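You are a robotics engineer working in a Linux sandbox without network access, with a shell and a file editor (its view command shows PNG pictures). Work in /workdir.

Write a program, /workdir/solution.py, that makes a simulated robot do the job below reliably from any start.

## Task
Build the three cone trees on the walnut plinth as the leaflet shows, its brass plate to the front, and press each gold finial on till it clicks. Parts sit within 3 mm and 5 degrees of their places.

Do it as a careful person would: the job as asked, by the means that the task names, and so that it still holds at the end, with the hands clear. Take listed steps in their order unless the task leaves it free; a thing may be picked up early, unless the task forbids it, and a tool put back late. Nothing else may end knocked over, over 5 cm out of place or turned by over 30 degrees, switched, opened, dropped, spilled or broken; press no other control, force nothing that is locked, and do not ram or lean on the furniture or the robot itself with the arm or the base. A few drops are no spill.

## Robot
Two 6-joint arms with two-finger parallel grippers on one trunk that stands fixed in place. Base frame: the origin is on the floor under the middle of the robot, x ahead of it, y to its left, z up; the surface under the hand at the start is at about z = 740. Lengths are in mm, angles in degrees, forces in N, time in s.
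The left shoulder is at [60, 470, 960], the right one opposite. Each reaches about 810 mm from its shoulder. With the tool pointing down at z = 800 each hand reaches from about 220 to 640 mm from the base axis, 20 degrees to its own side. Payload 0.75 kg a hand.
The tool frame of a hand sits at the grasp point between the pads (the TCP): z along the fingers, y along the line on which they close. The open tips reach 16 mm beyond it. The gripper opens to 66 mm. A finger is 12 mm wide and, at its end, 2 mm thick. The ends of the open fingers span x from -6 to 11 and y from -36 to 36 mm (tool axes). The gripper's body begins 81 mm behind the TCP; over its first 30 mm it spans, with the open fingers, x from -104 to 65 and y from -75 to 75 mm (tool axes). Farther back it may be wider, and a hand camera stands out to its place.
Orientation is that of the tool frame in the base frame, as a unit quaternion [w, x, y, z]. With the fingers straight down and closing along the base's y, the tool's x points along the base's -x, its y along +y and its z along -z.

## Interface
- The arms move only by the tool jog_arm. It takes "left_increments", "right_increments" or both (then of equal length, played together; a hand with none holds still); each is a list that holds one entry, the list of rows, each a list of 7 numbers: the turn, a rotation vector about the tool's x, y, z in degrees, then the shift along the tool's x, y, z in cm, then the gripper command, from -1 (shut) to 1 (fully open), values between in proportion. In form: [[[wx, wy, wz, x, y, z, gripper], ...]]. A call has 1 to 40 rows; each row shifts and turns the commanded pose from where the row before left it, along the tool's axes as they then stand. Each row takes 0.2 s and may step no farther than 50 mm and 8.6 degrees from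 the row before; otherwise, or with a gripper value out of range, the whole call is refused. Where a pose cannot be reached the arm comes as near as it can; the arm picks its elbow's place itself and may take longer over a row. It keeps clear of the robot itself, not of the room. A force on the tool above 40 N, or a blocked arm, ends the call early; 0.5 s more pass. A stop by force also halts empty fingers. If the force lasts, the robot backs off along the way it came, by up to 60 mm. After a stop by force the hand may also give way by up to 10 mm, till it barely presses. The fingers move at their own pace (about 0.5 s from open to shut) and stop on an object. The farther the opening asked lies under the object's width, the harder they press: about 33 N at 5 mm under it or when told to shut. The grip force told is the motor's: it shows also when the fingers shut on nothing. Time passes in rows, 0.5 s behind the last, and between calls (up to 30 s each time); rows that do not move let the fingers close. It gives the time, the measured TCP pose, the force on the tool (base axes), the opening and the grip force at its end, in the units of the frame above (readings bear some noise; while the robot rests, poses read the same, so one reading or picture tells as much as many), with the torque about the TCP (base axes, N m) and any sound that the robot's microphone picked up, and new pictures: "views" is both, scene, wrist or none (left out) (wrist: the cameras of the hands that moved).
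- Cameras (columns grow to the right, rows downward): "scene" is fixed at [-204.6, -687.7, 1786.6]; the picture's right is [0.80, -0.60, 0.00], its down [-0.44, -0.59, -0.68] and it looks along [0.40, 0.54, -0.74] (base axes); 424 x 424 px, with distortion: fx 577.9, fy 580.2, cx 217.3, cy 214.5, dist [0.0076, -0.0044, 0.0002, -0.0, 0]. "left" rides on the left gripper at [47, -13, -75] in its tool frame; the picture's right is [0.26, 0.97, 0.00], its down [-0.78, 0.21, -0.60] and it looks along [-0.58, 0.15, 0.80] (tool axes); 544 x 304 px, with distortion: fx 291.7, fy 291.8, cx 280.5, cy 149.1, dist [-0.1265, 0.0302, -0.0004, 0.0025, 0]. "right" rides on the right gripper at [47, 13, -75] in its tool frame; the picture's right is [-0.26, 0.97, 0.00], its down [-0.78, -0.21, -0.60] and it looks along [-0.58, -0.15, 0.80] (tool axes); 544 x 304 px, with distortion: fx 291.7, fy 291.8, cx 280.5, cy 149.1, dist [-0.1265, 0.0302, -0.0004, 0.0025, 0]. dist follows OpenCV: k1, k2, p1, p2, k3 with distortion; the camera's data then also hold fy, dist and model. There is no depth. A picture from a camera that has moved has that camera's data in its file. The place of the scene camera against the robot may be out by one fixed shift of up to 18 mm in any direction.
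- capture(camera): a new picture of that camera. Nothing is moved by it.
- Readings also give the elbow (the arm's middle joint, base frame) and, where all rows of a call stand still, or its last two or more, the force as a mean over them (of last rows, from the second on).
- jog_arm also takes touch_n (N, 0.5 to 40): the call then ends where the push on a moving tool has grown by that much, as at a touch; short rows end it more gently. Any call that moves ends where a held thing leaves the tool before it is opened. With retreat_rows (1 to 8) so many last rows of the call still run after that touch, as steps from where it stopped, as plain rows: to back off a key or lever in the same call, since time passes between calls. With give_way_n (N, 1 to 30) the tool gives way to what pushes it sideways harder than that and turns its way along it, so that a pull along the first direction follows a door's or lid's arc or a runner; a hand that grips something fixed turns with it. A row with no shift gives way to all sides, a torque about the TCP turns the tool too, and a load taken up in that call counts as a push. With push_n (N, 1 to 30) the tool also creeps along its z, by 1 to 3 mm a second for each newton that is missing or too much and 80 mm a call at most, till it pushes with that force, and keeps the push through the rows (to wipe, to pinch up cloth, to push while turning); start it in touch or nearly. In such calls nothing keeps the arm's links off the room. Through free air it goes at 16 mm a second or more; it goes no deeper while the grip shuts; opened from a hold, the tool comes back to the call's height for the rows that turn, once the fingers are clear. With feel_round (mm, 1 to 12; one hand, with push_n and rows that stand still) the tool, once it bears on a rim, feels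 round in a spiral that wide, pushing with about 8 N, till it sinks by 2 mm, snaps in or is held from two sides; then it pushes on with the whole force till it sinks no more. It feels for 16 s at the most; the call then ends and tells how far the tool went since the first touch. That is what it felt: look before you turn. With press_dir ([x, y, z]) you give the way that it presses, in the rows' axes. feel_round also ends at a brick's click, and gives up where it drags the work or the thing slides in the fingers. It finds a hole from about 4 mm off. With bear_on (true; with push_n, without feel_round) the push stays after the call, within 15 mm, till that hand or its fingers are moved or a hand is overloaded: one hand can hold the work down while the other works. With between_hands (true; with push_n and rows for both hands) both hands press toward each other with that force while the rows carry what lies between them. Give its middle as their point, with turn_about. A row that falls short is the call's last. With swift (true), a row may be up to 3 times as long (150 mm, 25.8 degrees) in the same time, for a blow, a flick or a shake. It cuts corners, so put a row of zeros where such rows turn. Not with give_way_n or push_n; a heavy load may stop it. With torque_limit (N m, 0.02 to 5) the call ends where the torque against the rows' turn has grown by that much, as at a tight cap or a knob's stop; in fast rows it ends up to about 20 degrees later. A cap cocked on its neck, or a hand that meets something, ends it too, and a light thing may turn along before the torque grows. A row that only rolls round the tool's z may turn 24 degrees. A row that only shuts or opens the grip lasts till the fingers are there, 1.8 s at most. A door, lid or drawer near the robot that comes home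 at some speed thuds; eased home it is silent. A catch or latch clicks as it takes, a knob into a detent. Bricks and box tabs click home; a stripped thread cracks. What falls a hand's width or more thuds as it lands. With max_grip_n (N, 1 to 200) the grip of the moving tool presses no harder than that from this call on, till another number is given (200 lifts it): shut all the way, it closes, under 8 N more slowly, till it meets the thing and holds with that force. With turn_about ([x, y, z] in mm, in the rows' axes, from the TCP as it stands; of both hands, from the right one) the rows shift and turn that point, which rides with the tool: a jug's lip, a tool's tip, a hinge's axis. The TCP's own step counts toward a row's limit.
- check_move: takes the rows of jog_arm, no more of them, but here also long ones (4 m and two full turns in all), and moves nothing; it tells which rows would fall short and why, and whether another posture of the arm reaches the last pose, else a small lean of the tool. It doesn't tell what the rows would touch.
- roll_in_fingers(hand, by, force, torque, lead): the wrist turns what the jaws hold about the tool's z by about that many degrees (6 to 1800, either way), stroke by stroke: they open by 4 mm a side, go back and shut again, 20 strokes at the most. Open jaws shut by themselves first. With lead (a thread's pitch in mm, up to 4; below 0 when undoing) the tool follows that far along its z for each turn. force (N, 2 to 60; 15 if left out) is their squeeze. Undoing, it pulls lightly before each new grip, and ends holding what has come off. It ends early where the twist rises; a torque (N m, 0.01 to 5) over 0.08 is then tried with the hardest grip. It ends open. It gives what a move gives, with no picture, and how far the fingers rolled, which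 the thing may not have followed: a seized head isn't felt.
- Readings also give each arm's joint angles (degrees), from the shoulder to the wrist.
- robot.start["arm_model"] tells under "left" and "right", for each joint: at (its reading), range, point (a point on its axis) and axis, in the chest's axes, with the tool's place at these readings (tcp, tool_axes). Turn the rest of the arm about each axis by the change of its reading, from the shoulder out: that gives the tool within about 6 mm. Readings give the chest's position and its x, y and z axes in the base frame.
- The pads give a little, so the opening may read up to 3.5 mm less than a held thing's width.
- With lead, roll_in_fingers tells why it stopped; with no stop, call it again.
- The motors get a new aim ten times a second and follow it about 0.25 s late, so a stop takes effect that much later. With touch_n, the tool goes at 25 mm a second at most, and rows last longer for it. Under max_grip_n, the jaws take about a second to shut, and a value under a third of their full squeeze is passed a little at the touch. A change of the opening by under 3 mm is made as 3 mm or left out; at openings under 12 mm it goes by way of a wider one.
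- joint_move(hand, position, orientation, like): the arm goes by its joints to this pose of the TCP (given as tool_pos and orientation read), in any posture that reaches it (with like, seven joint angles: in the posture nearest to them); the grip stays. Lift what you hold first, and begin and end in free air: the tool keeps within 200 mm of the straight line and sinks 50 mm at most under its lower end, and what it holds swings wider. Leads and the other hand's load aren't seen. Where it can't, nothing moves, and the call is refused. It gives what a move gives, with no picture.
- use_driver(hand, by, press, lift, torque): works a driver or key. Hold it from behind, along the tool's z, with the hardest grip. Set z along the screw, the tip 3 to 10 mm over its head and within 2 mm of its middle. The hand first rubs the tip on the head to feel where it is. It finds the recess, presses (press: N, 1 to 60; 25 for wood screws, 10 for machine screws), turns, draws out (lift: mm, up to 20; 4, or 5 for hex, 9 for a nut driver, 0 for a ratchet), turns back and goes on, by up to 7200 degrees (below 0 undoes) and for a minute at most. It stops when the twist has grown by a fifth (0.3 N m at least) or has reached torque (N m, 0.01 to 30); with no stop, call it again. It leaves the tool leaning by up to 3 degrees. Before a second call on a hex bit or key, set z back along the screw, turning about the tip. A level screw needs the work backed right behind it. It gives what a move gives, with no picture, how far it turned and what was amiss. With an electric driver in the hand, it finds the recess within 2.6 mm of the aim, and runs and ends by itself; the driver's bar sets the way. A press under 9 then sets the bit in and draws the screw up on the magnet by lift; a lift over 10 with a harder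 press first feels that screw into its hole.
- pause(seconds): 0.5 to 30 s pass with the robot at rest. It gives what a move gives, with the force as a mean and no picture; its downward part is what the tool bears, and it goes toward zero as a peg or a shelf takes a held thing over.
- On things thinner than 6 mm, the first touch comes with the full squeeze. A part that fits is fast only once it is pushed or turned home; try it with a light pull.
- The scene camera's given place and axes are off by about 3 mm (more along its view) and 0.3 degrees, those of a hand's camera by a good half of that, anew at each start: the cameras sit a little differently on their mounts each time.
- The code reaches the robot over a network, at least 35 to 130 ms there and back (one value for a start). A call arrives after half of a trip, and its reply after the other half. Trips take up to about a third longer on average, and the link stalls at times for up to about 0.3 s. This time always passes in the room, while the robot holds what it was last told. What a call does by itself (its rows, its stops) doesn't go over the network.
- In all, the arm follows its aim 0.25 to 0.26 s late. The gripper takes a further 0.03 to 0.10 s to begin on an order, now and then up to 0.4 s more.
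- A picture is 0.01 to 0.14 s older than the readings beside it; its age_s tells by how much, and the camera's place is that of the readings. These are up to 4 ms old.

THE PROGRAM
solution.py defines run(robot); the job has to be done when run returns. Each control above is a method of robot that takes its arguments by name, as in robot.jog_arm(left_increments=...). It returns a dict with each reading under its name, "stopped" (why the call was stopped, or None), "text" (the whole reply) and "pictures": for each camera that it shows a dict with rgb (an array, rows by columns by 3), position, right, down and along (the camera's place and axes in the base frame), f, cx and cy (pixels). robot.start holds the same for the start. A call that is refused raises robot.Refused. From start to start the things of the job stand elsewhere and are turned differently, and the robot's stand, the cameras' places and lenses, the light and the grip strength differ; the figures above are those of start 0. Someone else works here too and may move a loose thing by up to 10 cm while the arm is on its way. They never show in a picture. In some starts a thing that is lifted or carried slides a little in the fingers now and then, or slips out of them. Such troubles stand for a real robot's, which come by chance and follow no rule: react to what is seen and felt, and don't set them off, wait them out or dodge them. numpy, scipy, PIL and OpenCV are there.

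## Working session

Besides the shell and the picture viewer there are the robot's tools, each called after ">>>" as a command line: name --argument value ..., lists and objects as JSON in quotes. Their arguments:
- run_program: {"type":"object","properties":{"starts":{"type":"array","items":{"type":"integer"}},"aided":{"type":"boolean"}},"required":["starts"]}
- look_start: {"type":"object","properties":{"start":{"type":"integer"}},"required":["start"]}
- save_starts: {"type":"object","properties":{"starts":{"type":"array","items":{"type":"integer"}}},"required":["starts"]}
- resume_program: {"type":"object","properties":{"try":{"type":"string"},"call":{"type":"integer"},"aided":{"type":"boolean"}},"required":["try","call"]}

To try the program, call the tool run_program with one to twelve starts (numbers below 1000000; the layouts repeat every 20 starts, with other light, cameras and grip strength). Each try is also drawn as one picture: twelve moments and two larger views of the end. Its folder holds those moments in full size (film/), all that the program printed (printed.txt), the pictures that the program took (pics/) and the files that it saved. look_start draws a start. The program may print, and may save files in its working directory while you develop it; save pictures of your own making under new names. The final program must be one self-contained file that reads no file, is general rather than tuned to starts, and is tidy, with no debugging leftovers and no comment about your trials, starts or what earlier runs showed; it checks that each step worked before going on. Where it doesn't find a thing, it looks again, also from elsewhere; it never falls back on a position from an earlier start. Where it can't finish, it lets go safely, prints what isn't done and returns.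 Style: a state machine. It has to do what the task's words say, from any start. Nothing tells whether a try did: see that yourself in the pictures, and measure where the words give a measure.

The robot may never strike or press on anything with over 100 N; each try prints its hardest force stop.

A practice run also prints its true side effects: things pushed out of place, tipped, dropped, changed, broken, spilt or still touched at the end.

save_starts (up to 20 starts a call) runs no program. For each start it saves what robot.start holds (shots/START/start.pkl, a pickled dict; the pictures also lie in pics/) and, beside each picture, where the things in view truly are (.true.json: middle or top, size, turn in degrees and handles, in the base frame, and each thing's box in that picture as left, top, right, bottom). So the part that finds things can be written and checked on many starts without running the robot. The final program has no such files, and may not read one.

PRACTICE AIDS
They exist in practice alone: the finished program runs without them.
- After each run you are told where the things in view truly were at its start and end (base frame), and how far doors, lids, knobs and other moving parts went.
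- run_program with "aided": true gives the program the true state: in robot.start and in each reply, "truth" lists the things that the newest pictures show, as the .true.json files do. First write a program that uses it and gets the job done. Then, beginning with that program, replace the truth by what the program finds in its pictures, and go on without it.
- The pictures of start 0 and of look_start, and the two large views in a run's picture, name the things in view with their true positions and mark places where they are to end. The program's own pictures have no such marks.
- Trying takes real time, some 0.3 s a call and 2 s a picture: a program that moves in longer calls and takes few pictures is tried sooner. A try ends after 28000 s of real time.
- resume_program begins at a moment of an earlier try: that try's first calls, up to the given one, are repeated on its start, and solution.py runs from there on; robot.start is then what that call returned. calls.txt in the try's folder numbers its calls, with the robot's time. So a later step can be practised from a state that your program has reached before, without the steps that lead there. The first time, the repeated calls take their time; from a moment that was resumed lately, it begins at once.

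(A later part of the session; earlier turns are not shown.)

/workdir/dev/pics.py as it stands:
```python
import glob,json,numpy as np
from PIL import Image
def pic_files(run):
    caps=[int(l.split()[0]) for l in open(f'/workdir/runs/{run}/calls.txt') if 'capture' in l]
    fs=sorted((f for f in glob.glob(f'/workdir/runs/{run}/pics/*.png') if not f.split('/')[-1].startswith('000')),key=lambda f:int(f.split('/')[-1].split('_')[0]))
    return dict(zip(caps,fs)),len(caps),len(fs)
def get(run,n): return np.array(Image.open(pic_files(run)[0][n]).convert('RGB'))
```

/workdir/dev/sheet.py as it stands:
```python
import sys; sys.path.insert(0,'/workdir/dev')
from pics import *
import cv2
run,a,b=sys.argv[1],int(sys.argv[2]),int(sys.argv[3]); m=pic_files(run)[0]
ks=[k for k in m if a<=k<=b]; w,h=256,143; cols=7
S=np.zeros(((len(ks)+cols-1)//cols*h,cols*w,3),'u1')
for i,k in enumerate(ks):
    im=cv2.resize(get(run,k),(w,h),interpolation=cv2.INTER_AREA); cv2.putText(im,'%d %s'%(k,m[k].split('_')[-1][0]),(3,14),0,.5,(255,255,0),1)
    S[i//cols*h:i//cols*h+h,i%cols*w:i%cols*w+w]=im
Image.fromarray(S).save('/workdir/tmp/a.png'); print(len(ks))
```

>>> run_program --starts '[881200,881228,881250,881271,881294,881315,881337,881358,881363,881387,881412,881421]'

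```text
start 881200: the program ran to its end; ended at 1212 s after 912 calls; force stops 0; side effects: none; picture: runs/059_start881200/film.png
truly, at the start (base frame, mm): medium rod middle [490.0, -80.0, 832.0], turned -90.0 degrees; wooden spool middle [259.0, 13.0, 763.0], turned -101.0 degrees; medium disc middle [240.0, 235.0, 756.0], turned -90.0 degrees; striped tree cone middle [347.0, -242.0, 796.0], turned -167.0 degrees; daisy collar middle [484.0, 386.0, 756.0], turned -136.0 degrees; long rod middle [490.0, 60.0, 842.0], turned -90.0 degrees; wooden spool middle [538.0, 3.0, 763.0], turned 129.0 degrees; large disc middle [481.0, 213.0, 756.0], turned -5.0 degrees; paisley tree cone middle [474.0, -256.0, 806.0], turned -156.0 degrees; daisy collar middle [271.0, 354.0, 756.0], turned -15.0 degrees; short rod middle [490.0, -10.0, 822.0], turned -90.0 degrees; wooden spool middle [246.0, -101.0, 763.0], turned 162.0 degrees; small disc middle [392.0, 371.0, 756.0], turned 144.0 degrees; daisy collar middle [288.0, 438.0, 756.0], turned -47.0 degrees; gold finial middle [436.0, -368.0, 757.0], turned 123.0 degrees; gold finial middle [355.0, -380.0, 761.0], turned -90.0 degrees
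truly, at the end (base frame, mm): medium disc middle [354.0, 95.0, 818.0], turned 30.0 degrees; striped tree cone middle [353.0, 95.0, 861.0], turned -65.0 degrees; daisy collar middle [354.0, -11.0, 883.0], turned 111.0 degrees; large disc middle [354.0, -10.0, 818.0], turned -78.0 degrees; paisley tree cone middle [354.0, -11.0, 871.0], turned -103.0 degrees; daisy collar middle [353.0, 95.0, 863.0], turned -98.0 degrees; small disc middle [355.0, -115.0, 818.0], turned 36.0 degrees; brocade tree cone middle [354.0, -115.0, 851.0], turned 98.0 degrees; daisy collar middle [354.0, -115.0, 843.0], turned 159.0 degrees; gold finial middle [354.0, 95.0, 928.0], turned 84.0 degrees; gold finial middle [354.0, -115.0, 908.0], turned 6.0 degrees; gold finial middle [354.0, -10.0, 948.0], turned 55.0 degrees
trouble: the short rod has slid in the fingers

start 881228: the program ran to its end; ended at 1225 s after 923 calls; force stops 0; side effects: none; picture: runs/059_start881228/film.png
truly, at the start (base frame, mm): medium rod middle [490.0, -80.0, 832.0], turned -90.0 degrees; wooden spool middle [448.0, 13.0, 763.0], turned 95.0 degrees; medium disc middle [240.0, 235.0, 756.0], turned -90.0 degrees; striped tree cone middle [359.0, -245.0, 796.0], turned 129.0 degrees; daisy collar middle [459.0, 401.0, 756.0], turned -84.0 degrees; long rod middle [490.0, 60.0, 842.0], turned -90.0 degrees; wooden spool middle [508.0, -146.0, 763.0], turned 153.0 degrees; large disc middle [519.0, 250.0, 756.0], turned -40.0 degrees; paisley tree cone middle [475.0, -265.0, 806.0], turned -20.0 degrees; daisy collar middle [311.0, 324.0, 756.0], turned -155.0 degrees; short rod middle [490.0, -10.0, 822.0], turned -90.0 degrees; wooden spool middle [230.0, -50.0, 763.0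], turned -90.0 degrees; small disc middle [356.0, 209.0, 756.0], turned -107.0 degrees; brocade tree cone middle [259.0, -252.0, 786.0], turned -175.0 degrees; daisy collar middle [359.0, 446.0, 755.0], turned -39.0 degrees; gold finial middle [445.0, -380.0, 761.0], turned -90.0 degrees
truly, at the end (base frame, mm): wooden spool middle [355.0, -12.0, 791.0], turned -176.0 degrees; medium disc middle [354.0, 93.0, 818.0], turned -31.0 degrees; striped tree cone middle [355.0, 94.0, 861.0], turned 75.0 degrees; daisy collar middle [355.0, -10.0, 883.0], turned -96.0 degrees; wooden spool middle [354.0, 94.0, 791.0], turned -138.0 degrees; large disc middle [354.0, -11.0, 818.0], turned 28.0 degrees; paisley tree cone middle [355.0, -10.0, 871.0], turned -14.0 degrees; daisy collar middle [355.0, 94.0, 863.0], turned -119.0 degrees; wooden spool middle [355.0, -116.0, 791.0], turned -107.0 degrees; small disc middle [355.0, -117.0, 818.0], turned -6.0 degrees; brocade tree cone middle [354.0, -117.0, 851.0], turned 131.0 degrees; daisy collar middle [354.0, -117.0, 843.0], turned -170.0 degrees; gold finial middle [355.0, -116.0, 908.0], turned -90.0 degrees; gold finial middle [354.0, 94.0, 928.0], turned 169.0 degrees; gold finial middle [354.0, -11.0, 948.0], turned -173.0 degrees

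start 881250: the program ran to its end; ended at 1396 s after 1057 calls; force stops 0; side effects: none; picture: runs/059_start881250/film.png
truly, at the start (base frame, mm): medium rod middle [540.0, -30.0, 832.0], turned -90.0 degrees; wooden spool middle [497.0, 22.0, 763.0], turned 2.0 degrees; medium disc middle [290.0, 285.0, 756.0], turned -90.0 degrees; striped tree cone middle [405.0, -215.0, 796.0], turned -90.0 degrees; daisy collar middle [520.0, 377.0, 756.0], turned 20.0 degrees; long rod middle [540.0, 110.0, 842.0], turned -90.0 degrees; wooden spool middle [301.0, 165.0, 763.0], turned 30.0 degrees; large disc middle [499.0, 282.0, 756.0], turned -167.0 degrees; paisley tree cone middle [525.0, -215.0, 806.0], turned -20.0 degrees; daisy collar middle [431.0, 434.0, 756.0], turned 26.0 degrees; short rod middle [540.0, 40.0, 822.0], turned -90.0 degrees; wooden spool middle [569.0, -113.0, 763.0], turned -141.0 degrees; small disc middle [391.0, 330.0, 756.0], turned -173.0 degrees; brocade tree cone middle [290.0, -215.0, 786.0], turned 50.0 degrees; daisy collar middle [305.0, 410.0, 756.0], turned -90.0 degrees; gold finial middle [495.0, -330.0, 761.0], turned -90.0 degrees
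truly, at the end (base frame, mm): wooden spool middle [406.0, 143.0, 791.0], turned 129.0 degrees; medium disc middle [406.0, 143.0, 818.0], turned 24.0 degrees; striped tree cone middle [405.0, 143.0, 861.0], turned 151.0 degrees; wooden spool middle [406.0, 38.0, 791.0], turned -73.0 degrees; large disc middle [406.0, 38.0, 818.0], turned -84.0 degrees; paisley tree cone middle [406.0, 40.0, 871.0], turned -20.0 degrees
trouble: the medium rod did not go all the way down
trouble: the spool was not seen where it had been

start 881271: the program ran to its end; ended at 1305 s after 987 calls; force stops 0; side effects: none; picture: runs/059_start881271/film.png
truly, at the start (base frame, mm): medium rod middle [490.0, 20.0, 832.0], turned -90.0 degrees; wooden spool middle [451.0, 185.0, 763.0], turned -167.0 degrees; medium disc middle [240.0, 335.0, 756.0], turned -90.0 degrees; striped tree cone middle [355.0, -165.0, 796.0], turned -90.0 degrees; daisy collar middle [455.0, 435.0, 756.0], turned -165.0 degrees; long rod middle [490.0, 160.0, 842.0], turned -90.0 degrees; wooden spool middle [443.0, -14.0, 763.0], turned -94.0 degrees; large disc middle [470.0, 335.0, 756.0], turned -90.0 degrees; paisley tree cone middle [457.0, -152.0, 806.0], turned -63.0 degrees; daisy collar middle [471.0, 545.0, 755.0], turned -111.0 degrees; wooden spool middle [264.0, 27.0, 763.0], turned 0.0 degrees; small disc middle [352.0, 379.0, 756.0], turned -145.0 degrees; daisy collar middle [254.0, 494.0, 756.0], turned 99.0 degrees; gold finial middle [444.0, -266.0, 757.0], turned -157.0 degrees; gold finial middle [355.0, -280.0, 761.0], turned -90.0 degrees; gold finial middle [265.0, -280.0, 761.0], turned -90.0 degrees
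truly, at the end (base frame, mm): wooden spool middle [354.0, 194.0, 791.0], turned 12.0 degrees; medium disc middle [355.0, 194.0, 818.0], turned 42.0 degrees; striped tree cone middle [354.0, 194.0, 861.0], turned -36.0 degrees; daisy collar middle [354.0, 194.0, 863.0], turned 130.0 degrees; wooden spool middle [354.0, -16.0, 791.0], turned -9.0 degrees; large disc middle [354.0, 89.0, 818.0], turned -170.0 degrees; paisley tree cone middle [354.0, 90.0, 871.0], turned -23.0 degrees; daisy collar middle [353.0, -16.0, 843.0], turned 105.0 degrees; small disc middle [353.0, -16.0, 818.0], turned 95.0 degrees; brocade tree cone middle [353.0, -16.0, 851.0], turned 65.0 degrees; daisy collar middle [354.0, 90.0, 883.0], turned -24.0 degrees; gold finial middle [354.0, 194.0, 928.0], turned 124.0 degrees; gold finial middle [354.0, -16.0, 908.0], turned -23.0 degrees; gold finial middle [354.0, 89.0, 948.0], turned 166.0 degrees

start 881294: the program ran to its end; ended at 1394 s after 1006 calls; force stops 0; side effects: none; picture: runs/059_start881294/film.png
truly, at the start (base frame, mm): medium rod middle [490.0, -80.0, 832.0], turned -90.0 degrees; wooden spool middle [230.0, 90.0, 763.0], turned -90.0 degrees; medium disc middle [240.0, 235.0, 756.0], turned -90.0 degrees; striped tree cone middle [355.0, -265.0, 796.0], turned -90.0 degrees; daisy collar middle [499.0, 374.0, 756.0], turned 83.0 degrees; long rod middle [490.0, 60.0, 842.0], turned -90.0 degrees; wooden spool middle [440.0, -43.0, 763.0], turned 93.0 degrees; large disc middle [521.0, 257.0, 756.0], turned -129.0 degrees; paisley tree cone middle [463.0, -256.0, 806.0], turned 1.0 degrees; daisy collar middle [362.0, 423.0, 756.0], turned 155.0 degrees; short rod middle [490.0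, -10.0, 822.0], turned -90.0 degrees; wooden spool middle [260.0, 161.0, 763.0], turned -28.0 degrees; small disc middle [359.0, 219.0, 756.0], turned 95.0 degrees; brocade tree cone middle [240.0, -265.0, 786.0], turned 50.0 degrees; daisy collar middle [267.0, 401.0, 756.0], turned 120.0 degrees; gold finial middle [445.0, -380.0, 761.0], turned -90.0 degrees
truly, at the end (base frame, mm): medium disc middle [355.0, 94.0, 818.0], turned 23.0 degrees; striped tree cone middle [355.0, 94.0, 861.0], turned -143.0 degrees; daisy collar middle [356.0, -12.0, 883.0], turned -18.0 degrees; wooden spool middle [355.0, -11.0, 791.0], turned -55.0 degrees; large disc middle [355.0, -12.0, 818.0], turned 155.0 degrees; paisley tree cone middle [356.0, -12.0, 871.0], turned 9.0 degrees; daisy collar middle [355.0, 94.0, 863.0], turned -4.0 degrees; wooden spool middle [356.0, -116.0, 791.0], turned 2.0 degrees; small disc middle [356.0, -116.0, 818.0], turned 38.0 degrees; brocade tree cone middle [356.0, -116.0, 851.0], turned 3.0 degrees; daisy collar middle [356.0, -116.0, 843.0], turned -29.0 degrees; gold finial middle [355.0, -11.0, 948.0], turned -85.0 degrees; gold finial middle [356.0, -116.0, 908.0], turned -125.0 degrees; gold finial middle [355.0, 94.0, 928.0], turned -156.0 degrees

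start 881315: the program ran to its end; ended at 1244 s after 936 calls; force stops 0; side effects: none; picture: runs/059_start881315/film.png
truly, at the start (base frame, mm): medium rod middle [540.0, -30.0, 832.0], turned -90.0 degrees; wooden spool middle [323.0, 129.0, 763.0], turned 0.0 degrees; medium disc middle [290.0, 285.0, 756.0], turned -90.0 degrees; striped tree cone middle [406.0, -226.0, 796.0], turned -99.0 degrees; daisy collar middle [540.0, 365.0, 756.0], turned -133.0 degrees; long rod middle [540.0, 110.0, 842.0], turned -90.0 degrees; wooden spool middle [280.0, 70.0, 763.0], turned -90.0 degrees; large disc middle [523.0, 258.0, 756.0], turned -117.0 degrees; paisley tree cone middle [537.0, -238.0, 806.0], turned 39.0 degrees; daisy collar middle [433.0, 477.0, 756.0], turned 19.0 degrees; short rod middle [540.0, 40.0, 822.0], turned -90.0 degrees; wooden spool middle [316.0, -69.0, 763.0], turned 38.0 degrees; small disc middle [414.0, 315.0, 756.0], turned -98.0 degrees; brocade tree cone middle [290.0, -215.0, 786.0], turned 50.0 degrees; daisy collar middle [337.0, 456.0, 756.0], turned -6.0 degrees; gold finial middle [495.0, -330.0, 761.0], turned -90.0 degrees
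truly, at the end (base frame, mm): wooden spool middle [405.0, -66.0, 791.0], turned 59.0 degrees; medium disc middle [404.0, 144.0, 818.0], turned -151.0 degrees; striped tree cone middle [404.0, 144.0, 861.0], turned -159.0 degrees; daisy collar middle [404.0, -66.0, 843.0], turned 133.0 degrees; large disc middle [404.0, 39.0, 818.0], turned 171.0 degrees; paisley tree cone middle [404.0, 40.0, 871.0], turned 39.0 degrees; daisy collar middle [404.0, 40.0, 883.0], turned -107.0 degrees; wooden spool middle [404.0, 144.0, 791.0], turned 98.0 degrees; small disc middle [404.0, -66.0, 818.0], turned 160.0 degrees; brocade tree cone middle [404.0, -66.0, 851.0], turned 2.0 degrees; daisy collar middle [404.0, 144.0, 863.0], turned -178.0 degrees; gold finial middle [404.0, 39.0, 948.0], turned -89.0 degrees; gold finial middle [405.0, -66.0, 908.0], turned -116.0 degrees; gold finial middle [404.0, 144.0, 928.0], turned 170.0 degrees

start 881337: the program ran to its end; ended at 1241 s after 909 calls; force stops 0; side effects: none; picture: runs/059_start881337/film.png
truly, at the start (base frame, mm): medium rod middle [490.0, -80.0, 832.0], turned -90.0 degrees; wooden spool middle [258.0, 80.0, 763.0], turned -2.0 degrees; medium disc middle [266.0, 207.0, 756.0], turned 93.0 degrees; striped tree cone middle [353.0, -285.0, 796.0], turned 127.0 degrees; daisy collar middle [305.0, 310.0, 756.0], turned -127.0 degrees; long rod middle [490.0, 60.0, 842.0], turned -90.0 degrees; wooden spool middle [460.0, 103.0, 763.0], turned -153.0 degrees; large disc middle [472.0, 214.0, 756.0], turned -34.0 degrees; paisley tree cone middle [480.0, -291.0, 806.0], turned -121.0 degrees; daisy collar middle [277.0, 431.0, 756.0], turned -77.0 degrees; wooden spool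 middle [251.0, -115.0, 763.0], turned 160.0 degrees; small disc middle [459.0, 445.0, 755.0], turned 124.0 degrees; brocade tree cone middle [240.0, -265.0, 786.0], turned 50.0 degrees; daisy collar middle [366.0, 222.0, 756.0], turned 7.0 degrees; gold finial middle [445.0, -380.0, 761.0], turned -90.0 degrees; gold finial middle [338.0, -375.0, 757.0], turned 6.0 degrees
truly, at the end (base frame, mm): wooden spool middle [355.0, 94.0, 791.0], turned -70.0 degrees; medium disc middle [355.0, 93.0, 818.0], turned 141.0 degrees; striped tree cone middle [356.0, 95.0, 861.0], turned -118.0 degrees; daisy collar middle [356.0, 95.0, 863.0], turned -174.0 degrees; wooden spool middle [355.0, -11.0, 791.0], turned -57.0 degrees; large disc middle [355.0, -11.0, 818.0], turned -112.0 degrees; paisley tree cone middle [355.0, -12.0, 871.0], turned -56.0 degrees; daisy collar middle [355.0, -116.0, 843.0], turned 152.0 degrees; wooden spool middle [355.0, -116.0, 791.0], turned -122.0 degrees; small disc middle [355.0, -116.0, 818.0], turned -6.0 degrees; brocade tree cone middle [355.0, -116.0, 851.0], turned 105.0 degrees; daisy collar middle [355.0, -12.0, 883.0], turned -72.0 degrees; gold finial middle [355.0, -116.0, 908.0], turned -7.0 degrees; gold finial middle [355.0, 94.0, 928.0], turned 139.0 degrees; gold finial middle [355.0, -11.0, 948.0], turned 127.0 degrees

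start 881358: the program ran to its end; ended at 1382 s after 1007 calls; force stops 0; side effects: none; picture: runs/059_start881358/film.png
truly, at the start (base frame, mm): medium rod middle [540.0, -180.0, 832.0], turned -90.0 degrees; medium disc middle [290.0, 135.0, 756.0], turned -90.0 degrees; striped tree cone middle [390.0, -354.0, 796.0], turned 175.0 degrees; daisy collar middle [512.0, 317.0, 756.0], turned 101.0 degrees; long rod middle [540.0, -40.0, 842.0], turned -90.0 degrees; wooden spool middle [306.0, -213.0, 763.0], turned -20.0 degrees; large disc middle [535.0, 174.0, 756.0], turned -83.0 degrees; paisley tree cone middle [538.0, -356.0, 806.0], turned -33.0 degrees; daisy collar middle [422.0, 292.0, 756.0], turned -70.0 degrees; short rod middle [540.0, -110.0, 822.0], turned -90.0 degrees; wooden spool middle [280.0, -150.0, 763.0], turned -90.0 degrees; small disc middle [379.0, 178.0, 756.0], turned 127.0 degrees; brocade tree cone middle [290.0, -365.0, 786.0], turned 50.0 degrees; daisy collar middle [328.0, 283.0, 756.0], turned 131.0 degrees; gold finial middle [495.0, -480.0, 761.0], turned -90.0 degrees; gold finial middle [405.0, -480.0, 761.0], turned -90.0 degrees
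truly, at the end (base frame, mm): wooden spool middle [405.0, -6.0, 791.0], turned -103.0 degrees; medium disc middle [405.0, -5.0, 818.0], turned -157.0 degrees; striped tree cone middle [406.0, -5.0, 861.0], turned -119.0 degrees; daisy collar middle [405.0, -112.0, 883.0], turned -30.0 degrees; wooden spool middle [405.0, -216.0, 791.0], turned 149.0 degrees; large disc middle [405.0, -111.0, 818.0], turned -6.0 degrees; paisley tree cone middle [405.0, -112.0, 871.0], turned 14.0 degrees; daisy collar middle [406.0, -5.0, 862.0], turned -70.0 degrees; short rod middle [405.0, -216.0, 828.0], turned 165.0 degrees; wooden spool middle [405.0, -111.0, 791.0], turned -2.0 degrees; small disc middle [405.0, -216.0, 818.0], turned 49.0 degrees; brocade tree cone middle [404.0, -217.0, 851.0], turned 97.0 degrees; daisy collar middle [404.0, -217.0, 843.0], turned 109.0 degrees; gold finial middle [405.0, -5.0, 928.0], turned 5.0 degrees; gold finial middle [405.0, -216.0, 908.0], turned -17.0 degrees; gold finial middle [405.0, -111.0, 948.0], turned -154.0 degrees

start 881363: the program ran to its end; ended at 1571 s after 1160 calls; force stops 0; side effects: none; picture: runs/059_start881363/film.png
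truly, at the start (base frame, mm): medium rod middle [590.0, -80.0, 832.0], turned -90.0 degrees; wooden spool middle [598.0, 172.0, 763.0], turned 2.0 degrees; medium disc middle [340.0, 235.0, 756.0], turned -90.0 degrees; striped tree cone middle [455.0, -265.0, 796.0], turned -90.0 degrees; daisy collar middle [555.0, 360.0, 756.0], turned -90.0 degrees; long rod middle [590.0, 60.0, 842.0], turned -90.0 degrees; wooden spool middle [373.0, 168.0, 763.0], turned 89.0 degrees; large disc middle [606.0, 250.0, 756.0], turned 75.0 degrees; paisley tree cone middle [578.0, -285.0, 806.0], turned 120.0 degrees; daisy collar middle [466.0, 390.0, 756.0], turned -45.0 degrees; short rod middle [590.0, -10.0, 822.0], turned -90.0 degrees; wooden spool middle [504.0, 193.0, 763.0], turned 157.0 degrees; small disc middle [473.0, 267.0, 756.0], turned -73.0 degrees; brocade tree cone middle [364.0, -281.0, 786.0], turned -2.0 degrees; daisy collar middle [369.0, 333.0, 756.0], turned -2.0 degrees; gold finial middle [545.0, -380.0, 761.0], turned -90.0 degrees
truly, at the end (base frame, mm): wooden spool middle [456.0, 94.0, 791.0], turned -1.0 degrees; striped tree cone middle [456.0, 94.0, 861.0], turned 12.0 degrees; wooden spool middle [456.0, -115.0, 791.0], turned 24.0 degrees; large disc middle [456.0, -11.0, 818.0], turned 37.0 degrees; paisley tree cone middle [456.0, -11.0, 871.0], turned 173.0 degrees; wooden spool middle [456.0, -11.0, 791.0], turned -76.0 degrees; small disc middle [456.0, -115.0, 818.0], turned 173.0 degrees; brocade tree cone middle [456.0, -117.0, 851.0], turned 52.0 degrees; daisy collar middle [456.0, -117.0, 843.0], turned -112.0 degrees; gold finial middle [456.0, 94.0, 928.0], turned 152.0 degrees; gold finial middle [456.0, -116.0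, 908.0], turned 2.0 degrees

start 881387: the program ran to its end; ended at 1471 s after 1115 calls; force stops 0; side effects: none; picture: runs/059_start881387/film.png
truly, at the start (base frame, mm): medium rod middle [490.0, 20.0, 832.0], turned -90.0 degrees; wooden spool middle [557.0, 168.0, 760.0], turned -27.0 degrees; medium disc middle [270.0, 322.0, 756.0], turned 79.0 degrees; striped tree cone middle [355.0, -165.0, 796.0], turned -90.0 degrees; daisy collar middle [378.0, 545.0, 755.0], turned -165.0 degrees; long rod middle [490.0, 160.0, 842.0], turned -90.0 degrees; wooden spool middle [554.0, 96.0, 761.0], turned -54.0 degrees; large disc middle [502.0, 327.0, 756.0], turned -106.0 degrees; paisley tree cone middle [475.0, -165.0, 806.0], turned -20.0 degrees; daisy collar middle [494.0, 434.0, 756.0], turned 91.0 degrees; short rod middle [490.0, 90.0, 822.0], turned -90.0 degrees; wooden spool middle [437.0, 59.0, 763.0], turned 1.0 degrees; small disc middle [377.0, 365.0, 756.0], turned -161.0 degrees; brocade tree cone middle [265.0, -161.0, 786.0], turned 126.0 degrees; daisy collar middle [255.0, 460.0, 756.0], turned -90.0 degrees; gold finial middle [432.0, -293.0, 757.0], turned 51.0 degrees
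truly, at the end (base frame, mm): wooden spool middle [354.0, 195.0, 791.0], turned 20.0 degrees; medium disc middle [355.0, 194.0, 818.0], turned 2.0 degrees; striped tree cone middle [355.0, 195.0, 861.0], turned -42.0 degrees; daisy collar middle [355.0, 88.0, 883.0], turned 68.0 degrees; wooden spool middle [355.0, 89.0, 791.0], turned 168.0 degrees; large disc middle [355.0, 89.0, 818.0], turned -178.0 degrees; paisley tree cone middle [355.0, 88.0, 871.0], turned 34.0 degrees; daisy collar middle [354.0, -14.0, 843.0], turned -63.0 degrees; wooden spool middle [354.0, -16.0, 791.0], turned 114.0 degrees; brocade tree cone middle [354.0, -14.0, 851.0], turned 160.0 degrees; daisy collar middle [355.0, 195.0, 863.0], turned 140.0 degrees; gold finial middle [355.0, 194.0, 928.0], turned 155.0 degrees; gold finial middle [354.0, -15.0, 908.0], turned -22.0 degrees

start 881412: the program ran to its end; ended at 1913 s after 1097 calls; force stops 0; side effects: none; picture: runs/059_start881412/film.png
truly, at the start (base frame, mm): medium rod middle [490.0, -80.0, 832.0], turned -90.0 degrees; wooden spool middle [230.0, 90.0, 763.0], turned -90.0 degrees; medium disc middle [270.0, 209.0, 756.0], turned 106.0 degrees; striped tree cone middle [355.0, -265.0, 796.0], turned -90.0 degrees; daisy collar middle [472.0, 365.0, 756.0], turned -176.0 degrees; long rod middle [490.0, 60.0, 842.0], turned -90.0 degrees; wooden spool middle [446.0, -37.0, 763.0], turned 155.0 degrees; large disc middle [508.0, 269.0, 756.0], turned -21.0 degrees; paisley tree cone middle [475.0, -265.0, 806.0], turned -20.0 degrees; daisy collar middle [368.0, 428.0, 756.0], turned -28.0 degrees; short rod middle [490.0, -10.0, 822.0], turned -90.0 degrees; wooden spool middle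 [274.0, -41.0, 763.0], turned 87.0 degrees; small disc middle [378.0, 206.0, 756.0], turned -101.0 degrees; brocade tree cone middle [240.0, -265.0, 786.0], turned 50.0 degrees; daisy collar middle [267.0, 398.0, 756.0], turned -171.0 degrees; gold finial middle [432.0, -371.0, 757.0], turned -52.0 degrees
truly, at the end (base frame, mm): wooden spool middle [191.0, 136.0, 763.0], turned 38.0 degrees; medium disc middle [261.0, 327.0, 756.0], turned 100.0 degrees; striped tree cone middle [355.0, -264.0, 796.0], turned -90.0 degrees; daisy collar middle [472.0, 366.0, 756.0], turned -176.0 degrees; large disc middle [508.0, 270.0, 756.0], turned -21.0 degrees; paisley tree cone middle [475.0, -264.0, 806.0], turned -20.0 degrees; daisy collar middle [368.0, 429.0, 756.0], turned -28.0 degrees; short rod middle [256.0, 128.0, 832.0], turned -130.0 degrees; wooden spool middle [200.0, -24.0, 763.0], turned 165.0 degrees; small disc middle [378.0, 207.0, 756.0], turned -101.0 degrees; brocade tree cone middle [240.0, -264.0, 786.0], turned 50.0 degrees; daisy collar middle [267.0, 399.0, 756.0], turned -172.0 degrees; gold finial middle [432.0, -370.0, 757.0], turned -52.0 degrees; gold finial middle [355.0, -379.0, 761.0], turned -90.0 degrees; gold finial middle [265.0, -379.0, 761.0], turned -90.0 degrees; walnut plinth middle [269.0, 239.0, 774.0], turned -96.0 degrees
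trouble: the short rod did not go all the way down
trouble: the tree was not seen
trouble: the short rod has slid in the fingers
trouble: the short rod is not on its tree
trouble: the tree was not seen
trouble: the long rod did not go on
trouble: the tree was not seen
trouble: the long rod has slid in the fingers
trouble: the tree was not seen
trouble: the tree was not seen
trouble: the tree was not seen
trouble: the tree was not seen
trouble: the tree was not seen
trouble: the tree was not seen
trouble: the tree was not seen
trouble: the tree was not seen
trouble: the tree was not seen
not done: the right tree lacks short rod, spool, small disc, brocade cone, collar, finial
not done: the middle tree lacks long rod, spool, large disc, paisley cone, collar, finial
not done: the left tree lacks medium rod, spool, medium disc, striped cone, collar, finial

start 881421: the program ran to its end; ended at 1779 s after 1276 calls; force stops 0; side effects: none; picture: runs/059_start881421/film.png
truly, at the start (base frame, mm): medium rod middle [540.0, -180.0, 832.0], turned -90.0 degrees; wooden spool middle [300.0, 63.0, 763.0], turned 36.0 degrees; medium disc middle [290.0, 135.0, 756.0], turned -90.0 degrees; striped tree cone middle [396.0, -339.0, 796.0], turned 51.0 degrees; daisy collar middle [522.0, 321.0, 756.0], turned -114.0 degrees; long rod middle [540.0, -40.0, 842.0], turned -90.0 degrees; wooden spool middle [497.0, -162.0, 763.0], turned 142.0 degrees; large disc middle [547.0, 199.0, 756.0], turned 17.0 degrees; paisley tree cone middle [525.0, -365.0, 806.0], turned -20.0 degrees; daisy collar middle [351.0, 335.0, 756.0], turned 63.0 degrees; short rod middle [540.0, -110.0, 822.0], turned -90.0 degrees; wooden spool middle [314.0, -187.0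, 763.0], turned 26.0 degrees; small disc middle [410.0, 175.0, 756.0], turned 44.0 degrees; brocade tree cone middle [290.0, -365.0, 786.0], turned 50.0 degrees; daisy collar middle [540.0, 107.0, 756.0], turned -8.0 degrees; gold finial middle [483.0, -479.0, 757.0], turned 51.0 degrees
truly, at the end (base frame, mm): medium disc middle [401.0, -5.0, 818.0], turned -115.0 degrees; striped tree cone middle [400.0, -5.0, 861.0], turned 110.0 degrees; daisy collar middle [400.0, -5.0, 863.0], turned -102.0 degrees; wooden spool middle [403.0, -216.0, 791.0], turned 121.0 degrees; large disc middle [401.0, -111.0, 818.0], turned 127.0 degrees; paisley tree cone middle [400.0, -110.0, 871.0], turned 16.0 degrees; daisy collar middle [404.0, -216.0, 843.0], turned 50.0 degrees; wooden spool middle [401.0, -111.0, 791.0], turned 53.0 degrees; small disc middle [403.0, -216.0, 818.0], turned -44.0 degrees; brocade tree cone middle [404.0, -216.0, 851.0], turned 92.0 degrees; daisy collar middle [400.0, -110.0, 883.0], turned 2.0 degrees; gold finial middle [400.0, -6.0, 928.0], turned 55.0 degrees; gold finial middle [401.0, -111.0, 948.0], turned 83.0 degrees; gold finial middle [403.0, -216.0, 908.0], turned -19.0 degrees
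trouble: the large disc was not seen where it had been
trouble: the left arm stopped early: stopped in row 6 (left hand): the held thing left the tool; the commanded pose is now the measured one
```

```bash
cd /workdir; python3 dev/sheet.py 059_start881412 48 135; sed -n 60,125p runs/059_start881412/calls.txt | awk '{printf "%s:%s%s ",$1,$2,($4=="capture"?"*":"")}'
```

```text
20
60:115.6 61:117.4 62:118.5 63:119.5 64:120.7 65:121.8 66:122.8 67:122.9* 68:126.5 69:126.6* 70:127.4 71:128.3 72:129.1 73:129.9 74:130.9 75:131.7 76:132.5 77:133.5 78:134.6 79:135.7 80:135.8* 81:136.7 82:137.5 83:138.3 84:139.2 85:140.2 86:141.2 87:142.3 88:143.5 89:143.6* 90:144.4 91:145.3 92:146.1 93:146.9 94:147.8 95:148.6 96:149.4 97:150.5 98:151.7 99:152.7 100:154.0 101:155.2 102:156.4 103:157.7 104:158.9 105:160.3 106:162.0 107:162.1* 108:165.0 109:169.2 110:170.2 111:170.4* 112:170.5* 113:174.8 114:174.9* 115:177.6 116:177.7* 117:181.2 118:181.3* 119:182.6 120:189.3 121:191.7 122:191.9* 123:194.7 124:194.9* 125:199.3 
```

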